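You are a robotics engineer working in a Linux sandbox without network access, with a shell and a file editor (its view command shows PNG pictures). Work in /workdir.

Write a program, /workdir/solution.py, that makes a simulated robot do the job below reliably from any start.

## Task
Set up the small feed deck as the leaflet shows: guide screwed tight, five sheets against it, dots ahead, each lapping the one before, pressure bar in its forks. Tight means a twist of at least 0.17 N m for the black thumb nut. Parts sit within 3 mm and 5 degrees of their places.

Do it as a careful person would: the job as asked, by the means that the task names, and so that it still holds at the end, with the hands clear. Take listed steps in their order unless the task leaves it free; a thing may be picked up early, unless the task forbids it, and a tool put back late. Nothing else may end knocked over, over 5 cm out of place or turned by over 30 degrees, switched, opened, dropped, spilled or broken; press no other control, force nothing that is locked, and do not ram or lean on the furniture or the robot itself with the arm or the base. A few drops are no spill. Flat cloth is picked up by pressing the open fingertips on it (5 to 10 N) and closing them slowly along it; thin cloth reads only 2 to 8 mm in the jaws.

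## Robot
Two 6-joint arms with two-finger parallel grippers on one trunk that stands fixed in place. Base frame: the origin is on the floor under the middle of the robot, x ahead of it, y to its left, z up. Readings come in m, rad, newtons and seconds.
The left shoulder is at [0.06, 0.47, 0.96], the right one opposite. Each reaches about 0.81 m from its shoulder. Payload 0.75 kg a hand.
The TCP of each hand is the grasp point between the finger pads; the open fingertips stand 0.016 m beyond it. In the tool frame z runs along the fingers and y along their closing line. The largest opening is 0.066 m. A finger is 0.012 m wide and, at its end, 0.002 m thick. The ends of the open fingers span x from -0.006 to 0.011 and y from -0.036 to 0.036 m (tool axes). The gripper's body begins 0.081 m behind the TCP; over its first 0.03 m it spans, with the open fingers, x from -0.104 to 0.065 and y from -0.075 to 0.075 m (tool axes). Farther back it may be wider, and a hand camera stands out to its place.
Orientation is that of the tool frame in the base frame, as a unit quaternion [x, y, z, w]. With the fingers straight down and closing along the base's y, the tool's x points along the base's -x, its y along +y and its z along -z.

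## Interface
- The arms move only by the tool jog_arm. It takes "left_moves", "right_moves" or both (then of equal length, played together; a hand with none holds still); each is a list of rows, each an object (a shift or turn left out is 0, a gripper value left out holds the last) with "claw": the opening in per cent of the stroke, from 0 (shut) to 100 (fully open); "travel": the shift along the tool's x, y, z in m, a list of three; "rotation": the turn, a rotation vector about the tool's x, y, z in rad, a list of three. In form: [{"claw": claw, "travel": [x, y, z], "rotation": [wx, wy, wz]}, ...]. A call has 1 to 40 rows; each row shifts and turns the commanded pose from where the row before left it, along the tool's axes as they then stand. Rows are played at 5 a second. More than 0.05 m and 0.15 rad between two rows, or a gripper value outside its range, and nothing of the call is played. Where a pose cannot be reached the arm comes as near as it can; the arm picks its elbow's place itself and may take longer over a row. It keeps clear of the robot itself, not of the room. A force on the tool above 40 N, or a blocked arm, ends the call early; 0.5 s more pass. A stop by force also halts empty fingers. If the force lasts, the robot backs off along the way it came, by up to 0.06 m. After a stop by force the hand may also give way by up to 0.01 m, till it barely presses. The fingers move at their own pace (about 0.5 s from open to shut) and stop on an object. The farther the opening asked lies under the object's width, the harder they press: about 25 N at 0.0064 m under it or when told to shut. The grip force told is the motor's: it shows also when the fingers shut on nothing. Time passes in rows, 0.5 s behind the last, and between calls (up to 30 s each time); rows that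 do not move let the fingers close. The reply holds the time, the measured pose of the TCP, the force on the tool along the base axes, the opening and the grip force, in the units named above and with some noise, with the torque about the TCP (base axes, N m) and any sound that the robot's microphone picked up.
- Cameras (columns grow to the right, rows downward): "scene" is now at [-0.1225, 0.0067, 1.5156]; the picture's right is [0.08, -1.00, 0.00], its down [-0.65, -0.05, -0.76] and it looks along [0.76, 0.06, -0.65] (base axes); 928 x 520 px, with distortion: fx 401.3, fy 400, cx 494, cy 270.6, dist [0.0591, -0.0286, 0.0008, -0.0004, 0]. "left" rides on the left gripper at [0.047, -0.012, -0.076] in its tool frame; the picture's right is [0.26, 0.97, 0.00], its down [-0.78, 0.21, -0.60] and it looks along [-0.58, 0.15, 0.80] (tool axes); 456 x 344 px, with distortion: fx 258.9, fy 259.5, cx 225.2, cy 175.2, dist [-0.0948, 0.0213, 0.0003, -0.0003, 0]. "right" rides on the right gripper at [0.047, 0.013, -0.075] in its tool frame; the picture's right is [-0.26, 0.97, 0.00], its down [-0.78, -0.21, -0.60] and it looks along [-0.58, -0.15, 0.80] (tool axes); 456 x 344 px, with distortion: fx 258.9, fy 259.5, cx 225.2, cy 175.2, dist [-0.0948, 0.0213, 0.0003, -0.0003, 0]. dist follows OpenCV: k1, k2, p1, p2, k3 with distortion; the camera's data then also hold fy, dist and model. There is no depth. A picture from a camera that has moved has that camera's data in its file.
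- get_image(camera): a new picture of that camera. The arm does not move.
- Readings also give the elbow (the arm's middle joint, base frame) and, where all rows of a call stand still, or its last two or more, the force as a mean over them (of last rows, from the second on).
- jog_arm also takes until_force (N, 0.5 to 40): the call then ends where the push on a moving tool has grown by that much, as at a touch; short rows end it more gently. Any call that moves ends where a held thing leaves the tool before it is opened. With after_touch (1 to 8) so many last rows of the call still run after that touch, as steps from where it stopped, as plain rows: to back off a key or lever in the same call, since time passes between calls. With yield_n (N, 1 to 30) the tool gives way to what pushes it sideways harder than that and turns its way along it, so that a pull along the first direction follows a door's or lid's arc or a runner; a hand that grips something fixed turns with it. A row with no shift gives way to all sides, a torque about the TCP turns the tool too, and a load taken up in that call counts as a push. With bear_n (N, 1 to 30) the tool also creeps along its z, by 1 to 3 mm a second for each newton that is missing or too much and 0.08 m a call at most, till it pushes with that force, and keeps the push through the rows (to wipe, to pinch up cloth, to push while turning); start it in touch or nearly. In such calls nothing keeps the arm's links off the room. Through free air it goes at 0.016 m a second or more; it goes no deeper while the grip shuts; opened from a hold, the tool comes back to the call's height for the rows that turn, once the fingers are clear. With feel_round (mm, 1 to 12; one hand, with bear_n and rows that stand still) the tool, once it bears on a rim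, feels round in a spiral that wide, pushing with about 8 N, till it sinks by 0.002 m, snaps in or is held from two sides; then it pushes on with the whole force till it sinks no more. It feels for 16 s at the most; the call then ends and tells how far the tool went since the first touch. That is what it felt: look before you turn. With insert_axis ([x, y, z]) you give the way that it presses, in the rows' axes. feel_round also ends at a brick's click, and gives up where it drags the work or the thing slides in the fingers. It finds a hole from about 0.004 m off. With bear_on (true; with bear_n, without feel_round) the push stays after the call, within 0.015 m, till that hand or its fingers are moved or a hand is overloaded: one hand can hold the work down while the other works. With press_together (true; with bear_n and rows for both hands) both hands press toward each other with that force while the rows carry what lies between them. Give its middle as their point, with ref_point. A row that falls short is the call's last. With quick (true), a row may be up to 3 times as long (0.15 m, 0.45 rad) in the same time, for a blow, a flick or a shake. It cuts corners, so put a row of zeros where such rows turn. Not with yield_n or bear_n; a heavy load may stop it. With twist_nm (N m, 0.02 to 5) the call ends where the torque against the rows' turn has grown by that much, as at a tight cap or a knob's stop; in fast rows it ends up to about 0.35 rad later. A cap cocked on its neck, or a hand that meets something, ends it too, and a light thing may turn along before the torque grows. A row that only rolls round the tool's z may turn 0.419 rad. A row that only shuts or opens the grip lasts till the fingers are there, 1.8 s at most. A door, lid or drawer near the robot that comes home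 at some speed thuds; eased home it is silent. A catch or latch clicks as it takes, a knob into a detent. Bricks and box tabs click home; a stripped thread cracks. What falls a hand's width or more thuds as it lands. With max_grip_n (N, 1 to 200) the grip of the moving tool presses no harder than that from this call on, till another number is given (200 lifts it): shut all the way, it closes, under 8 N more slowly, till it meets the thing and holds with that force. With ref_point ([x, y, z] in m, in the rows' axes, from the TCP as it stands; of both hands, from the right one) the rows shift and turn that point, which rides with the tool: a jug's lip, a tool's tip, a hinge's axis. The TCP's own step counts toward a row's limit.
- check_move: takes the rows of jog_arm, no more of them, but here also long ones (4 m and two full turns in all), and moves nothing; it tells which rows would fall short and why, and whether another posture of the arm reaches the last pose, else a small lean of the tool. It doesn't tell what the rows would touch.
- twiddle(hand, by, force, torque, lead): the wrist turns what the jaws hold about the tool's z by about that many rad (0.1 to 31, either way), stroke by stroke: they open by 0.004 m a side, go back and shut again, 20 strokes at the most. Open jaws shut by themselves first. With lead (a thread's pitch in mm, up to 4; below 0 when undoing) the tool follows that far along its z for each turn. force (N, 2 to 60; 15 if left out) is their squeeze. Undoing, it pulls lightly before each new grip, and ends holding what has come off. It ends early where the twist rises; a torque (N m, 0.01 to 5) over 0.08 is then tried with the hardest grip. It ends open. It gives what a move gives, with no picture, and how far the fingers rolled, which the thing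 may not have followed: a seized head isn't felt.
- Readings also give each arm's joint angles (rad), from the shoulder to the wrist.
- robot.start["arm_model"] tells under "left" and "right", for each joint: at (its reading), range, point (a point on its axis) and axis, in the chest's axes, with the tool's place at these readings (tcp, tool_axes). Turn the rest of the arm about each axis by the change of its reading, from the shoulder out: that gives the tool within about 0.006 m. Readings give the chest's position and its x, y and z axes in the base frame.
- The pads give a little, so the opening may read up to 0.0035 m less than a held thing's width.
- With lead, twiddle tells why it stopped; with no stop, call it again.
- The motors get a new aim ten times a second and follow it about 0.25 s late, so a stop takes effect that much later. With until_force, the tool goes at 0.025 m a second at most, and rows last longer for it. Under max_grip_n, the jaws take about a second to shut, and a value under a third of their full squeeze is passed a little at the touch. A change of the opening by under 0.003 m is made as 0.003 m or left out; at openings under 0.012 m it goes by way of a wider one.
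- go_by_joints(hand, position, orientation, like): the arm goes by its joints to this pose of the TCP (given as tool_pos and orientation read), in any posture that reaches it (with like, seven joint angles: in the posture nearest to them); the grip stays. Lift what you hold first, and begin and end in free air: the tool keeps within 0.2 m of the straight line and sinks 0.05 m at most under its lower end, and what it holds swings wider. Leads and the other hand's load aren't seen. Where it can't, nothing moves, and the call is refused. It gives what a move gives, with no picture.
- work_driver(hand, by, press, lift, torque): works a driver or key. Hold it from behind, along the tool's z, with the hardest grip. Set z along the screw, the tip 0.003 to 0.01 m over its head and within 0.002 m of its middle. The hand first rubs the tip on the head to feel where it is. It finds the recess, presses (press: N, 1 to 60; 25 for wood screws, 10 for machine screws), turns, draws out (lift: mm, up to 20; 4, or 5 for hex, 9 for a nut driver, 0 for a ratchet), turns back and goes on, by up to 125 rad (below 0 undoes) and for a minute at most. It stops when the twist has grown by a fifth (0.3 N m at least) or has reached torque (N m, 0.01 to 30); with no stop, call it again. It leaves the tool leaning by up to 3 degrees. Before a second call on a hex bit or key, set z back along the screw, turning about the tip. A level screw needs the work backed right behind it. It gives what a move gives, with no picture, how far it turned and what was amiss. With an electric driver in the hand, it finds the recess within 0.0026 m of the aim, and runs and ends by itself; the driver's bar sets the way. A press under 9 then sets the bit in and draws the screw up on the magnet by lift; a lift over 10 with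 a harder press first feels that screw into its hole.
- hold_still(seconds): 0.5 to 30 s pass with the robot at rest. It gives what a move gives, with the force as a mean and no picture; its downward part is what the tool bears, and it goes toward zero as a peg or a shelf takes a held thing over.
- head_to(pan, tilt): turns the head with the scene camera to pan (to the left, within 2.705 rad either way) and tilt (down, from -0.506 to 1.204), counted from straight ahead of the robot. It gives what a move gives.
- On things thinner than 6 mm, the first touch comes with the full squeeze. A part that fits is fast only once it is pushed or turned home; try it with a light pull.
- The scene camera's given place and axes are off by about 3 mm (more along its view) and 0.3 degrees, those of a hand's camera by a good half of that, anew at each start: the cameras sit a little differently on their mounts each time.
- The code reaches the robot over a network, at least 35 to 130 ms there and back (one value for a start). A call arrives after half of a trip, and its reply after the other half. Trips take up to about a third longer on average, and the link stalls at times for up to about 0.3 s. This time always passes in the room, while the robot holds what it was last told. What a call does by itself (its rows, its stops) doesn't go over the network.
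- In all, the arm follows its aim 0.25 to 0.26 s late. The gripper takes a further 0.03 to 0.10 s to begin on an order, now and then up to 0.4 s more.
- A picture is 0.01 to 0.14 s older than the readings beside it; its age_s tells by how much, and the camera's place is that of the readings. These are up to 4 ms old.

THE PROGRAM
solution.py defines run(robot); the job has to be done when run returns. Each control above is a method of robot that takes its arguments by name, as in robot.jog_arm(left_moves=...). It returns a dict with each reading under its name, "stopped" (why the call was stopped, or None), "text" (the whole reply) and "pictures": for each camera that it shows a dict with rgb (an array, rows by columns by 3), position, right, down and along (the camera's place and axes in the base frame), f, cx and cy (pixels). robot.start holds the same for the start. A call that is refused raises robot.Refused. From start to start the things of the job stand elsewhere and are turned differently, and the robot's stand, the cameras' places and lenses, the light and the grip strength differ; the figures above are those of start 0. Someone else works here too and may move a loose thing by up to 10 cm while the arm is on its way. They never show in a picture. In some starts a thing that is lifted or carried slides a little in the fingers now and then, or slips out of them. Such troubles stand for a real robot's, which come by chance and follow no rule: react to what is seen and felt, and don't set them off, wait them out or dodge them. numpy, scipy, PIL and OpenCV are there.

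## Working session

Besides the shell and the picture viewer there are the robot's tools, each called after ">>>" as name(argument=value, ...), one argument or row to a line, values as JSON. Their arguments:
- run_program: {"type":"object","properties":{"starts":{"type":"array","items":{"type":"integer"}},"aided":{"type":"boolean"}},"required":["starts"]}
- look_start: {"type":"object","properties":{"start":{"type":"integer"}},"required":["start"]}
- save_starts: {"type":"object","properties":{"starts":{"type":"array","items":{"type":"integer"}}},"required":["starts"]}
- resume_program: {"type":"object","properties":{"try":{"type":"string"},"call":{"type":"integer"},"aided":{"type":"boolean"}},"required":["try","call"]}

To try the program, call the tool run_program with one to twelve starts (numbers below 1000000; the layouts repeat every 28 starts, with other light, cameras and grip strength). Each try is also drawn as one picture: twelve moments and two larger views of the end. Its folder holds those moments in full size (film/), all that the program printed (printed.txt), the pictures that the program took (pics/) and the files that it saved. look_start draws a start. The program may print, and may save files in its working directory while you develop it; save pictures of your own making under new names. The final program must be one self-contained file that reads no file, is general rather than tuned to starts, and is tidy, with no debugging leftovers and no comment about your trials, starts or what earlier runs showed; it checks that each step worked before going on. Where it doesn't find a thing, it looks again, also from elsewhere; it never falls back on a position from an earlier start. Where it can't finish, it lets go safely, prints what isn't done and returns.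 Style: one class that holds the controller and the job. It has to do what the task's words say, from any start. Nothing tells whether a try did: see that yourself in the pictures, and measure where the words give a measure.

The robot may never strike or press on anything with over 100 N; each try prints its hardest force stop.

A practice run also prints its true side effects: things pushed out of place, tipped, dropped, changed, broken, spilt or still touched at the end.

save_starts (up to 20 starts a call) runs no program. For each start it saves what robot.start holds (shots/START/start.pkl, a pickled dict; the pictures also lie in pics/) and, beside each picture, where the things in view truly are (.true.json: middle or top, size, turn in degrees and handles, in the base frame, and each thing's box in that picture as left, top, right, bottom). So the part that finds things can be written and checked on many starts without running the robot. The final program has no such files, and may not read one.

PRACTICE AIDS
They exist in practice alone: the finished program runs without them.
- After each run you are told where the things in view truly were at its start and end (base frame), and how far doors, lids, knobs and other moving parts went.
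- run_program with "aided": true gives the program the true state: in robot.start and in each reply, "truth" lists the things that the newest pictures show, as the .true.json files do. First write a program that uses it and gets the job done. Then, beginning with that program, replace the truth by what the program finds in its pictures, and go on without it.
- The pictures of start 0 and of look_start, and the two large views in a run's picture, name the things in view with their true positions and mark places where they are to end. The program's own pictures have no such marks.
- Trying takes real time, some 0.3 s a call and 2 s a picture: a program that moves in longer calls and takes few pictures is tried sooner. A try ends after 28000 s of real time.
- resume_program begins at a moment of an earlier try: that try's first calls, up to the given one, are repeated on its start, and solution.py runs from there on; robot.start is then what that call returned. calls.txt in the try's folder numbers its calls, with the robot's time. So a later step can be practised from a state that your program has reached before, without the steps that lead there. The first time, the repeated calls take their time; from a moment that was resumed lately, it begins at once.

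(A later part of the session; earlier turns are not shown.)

View /workdir/runs/086_start207/film.png

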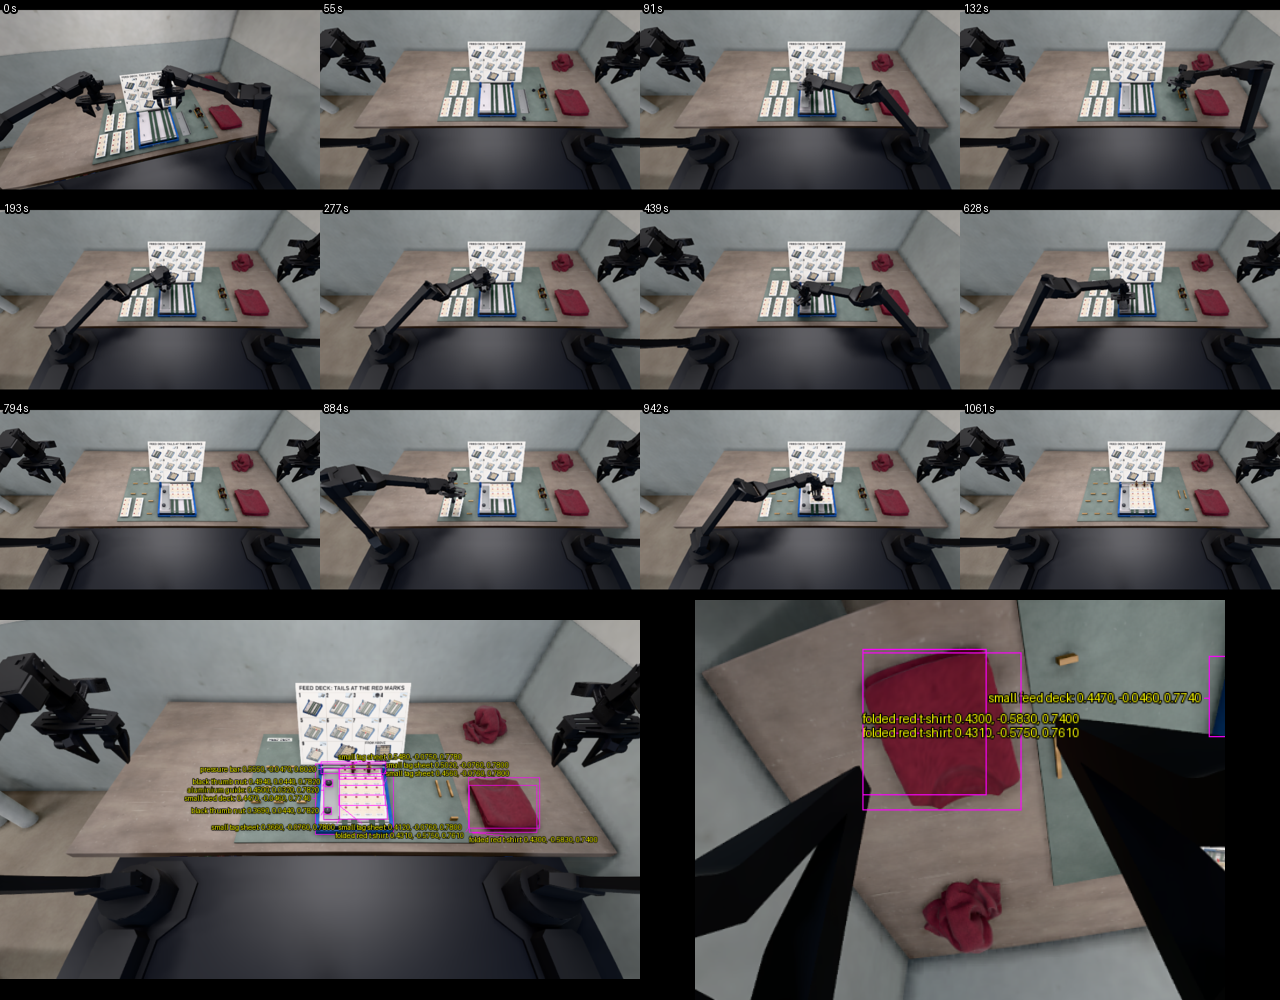

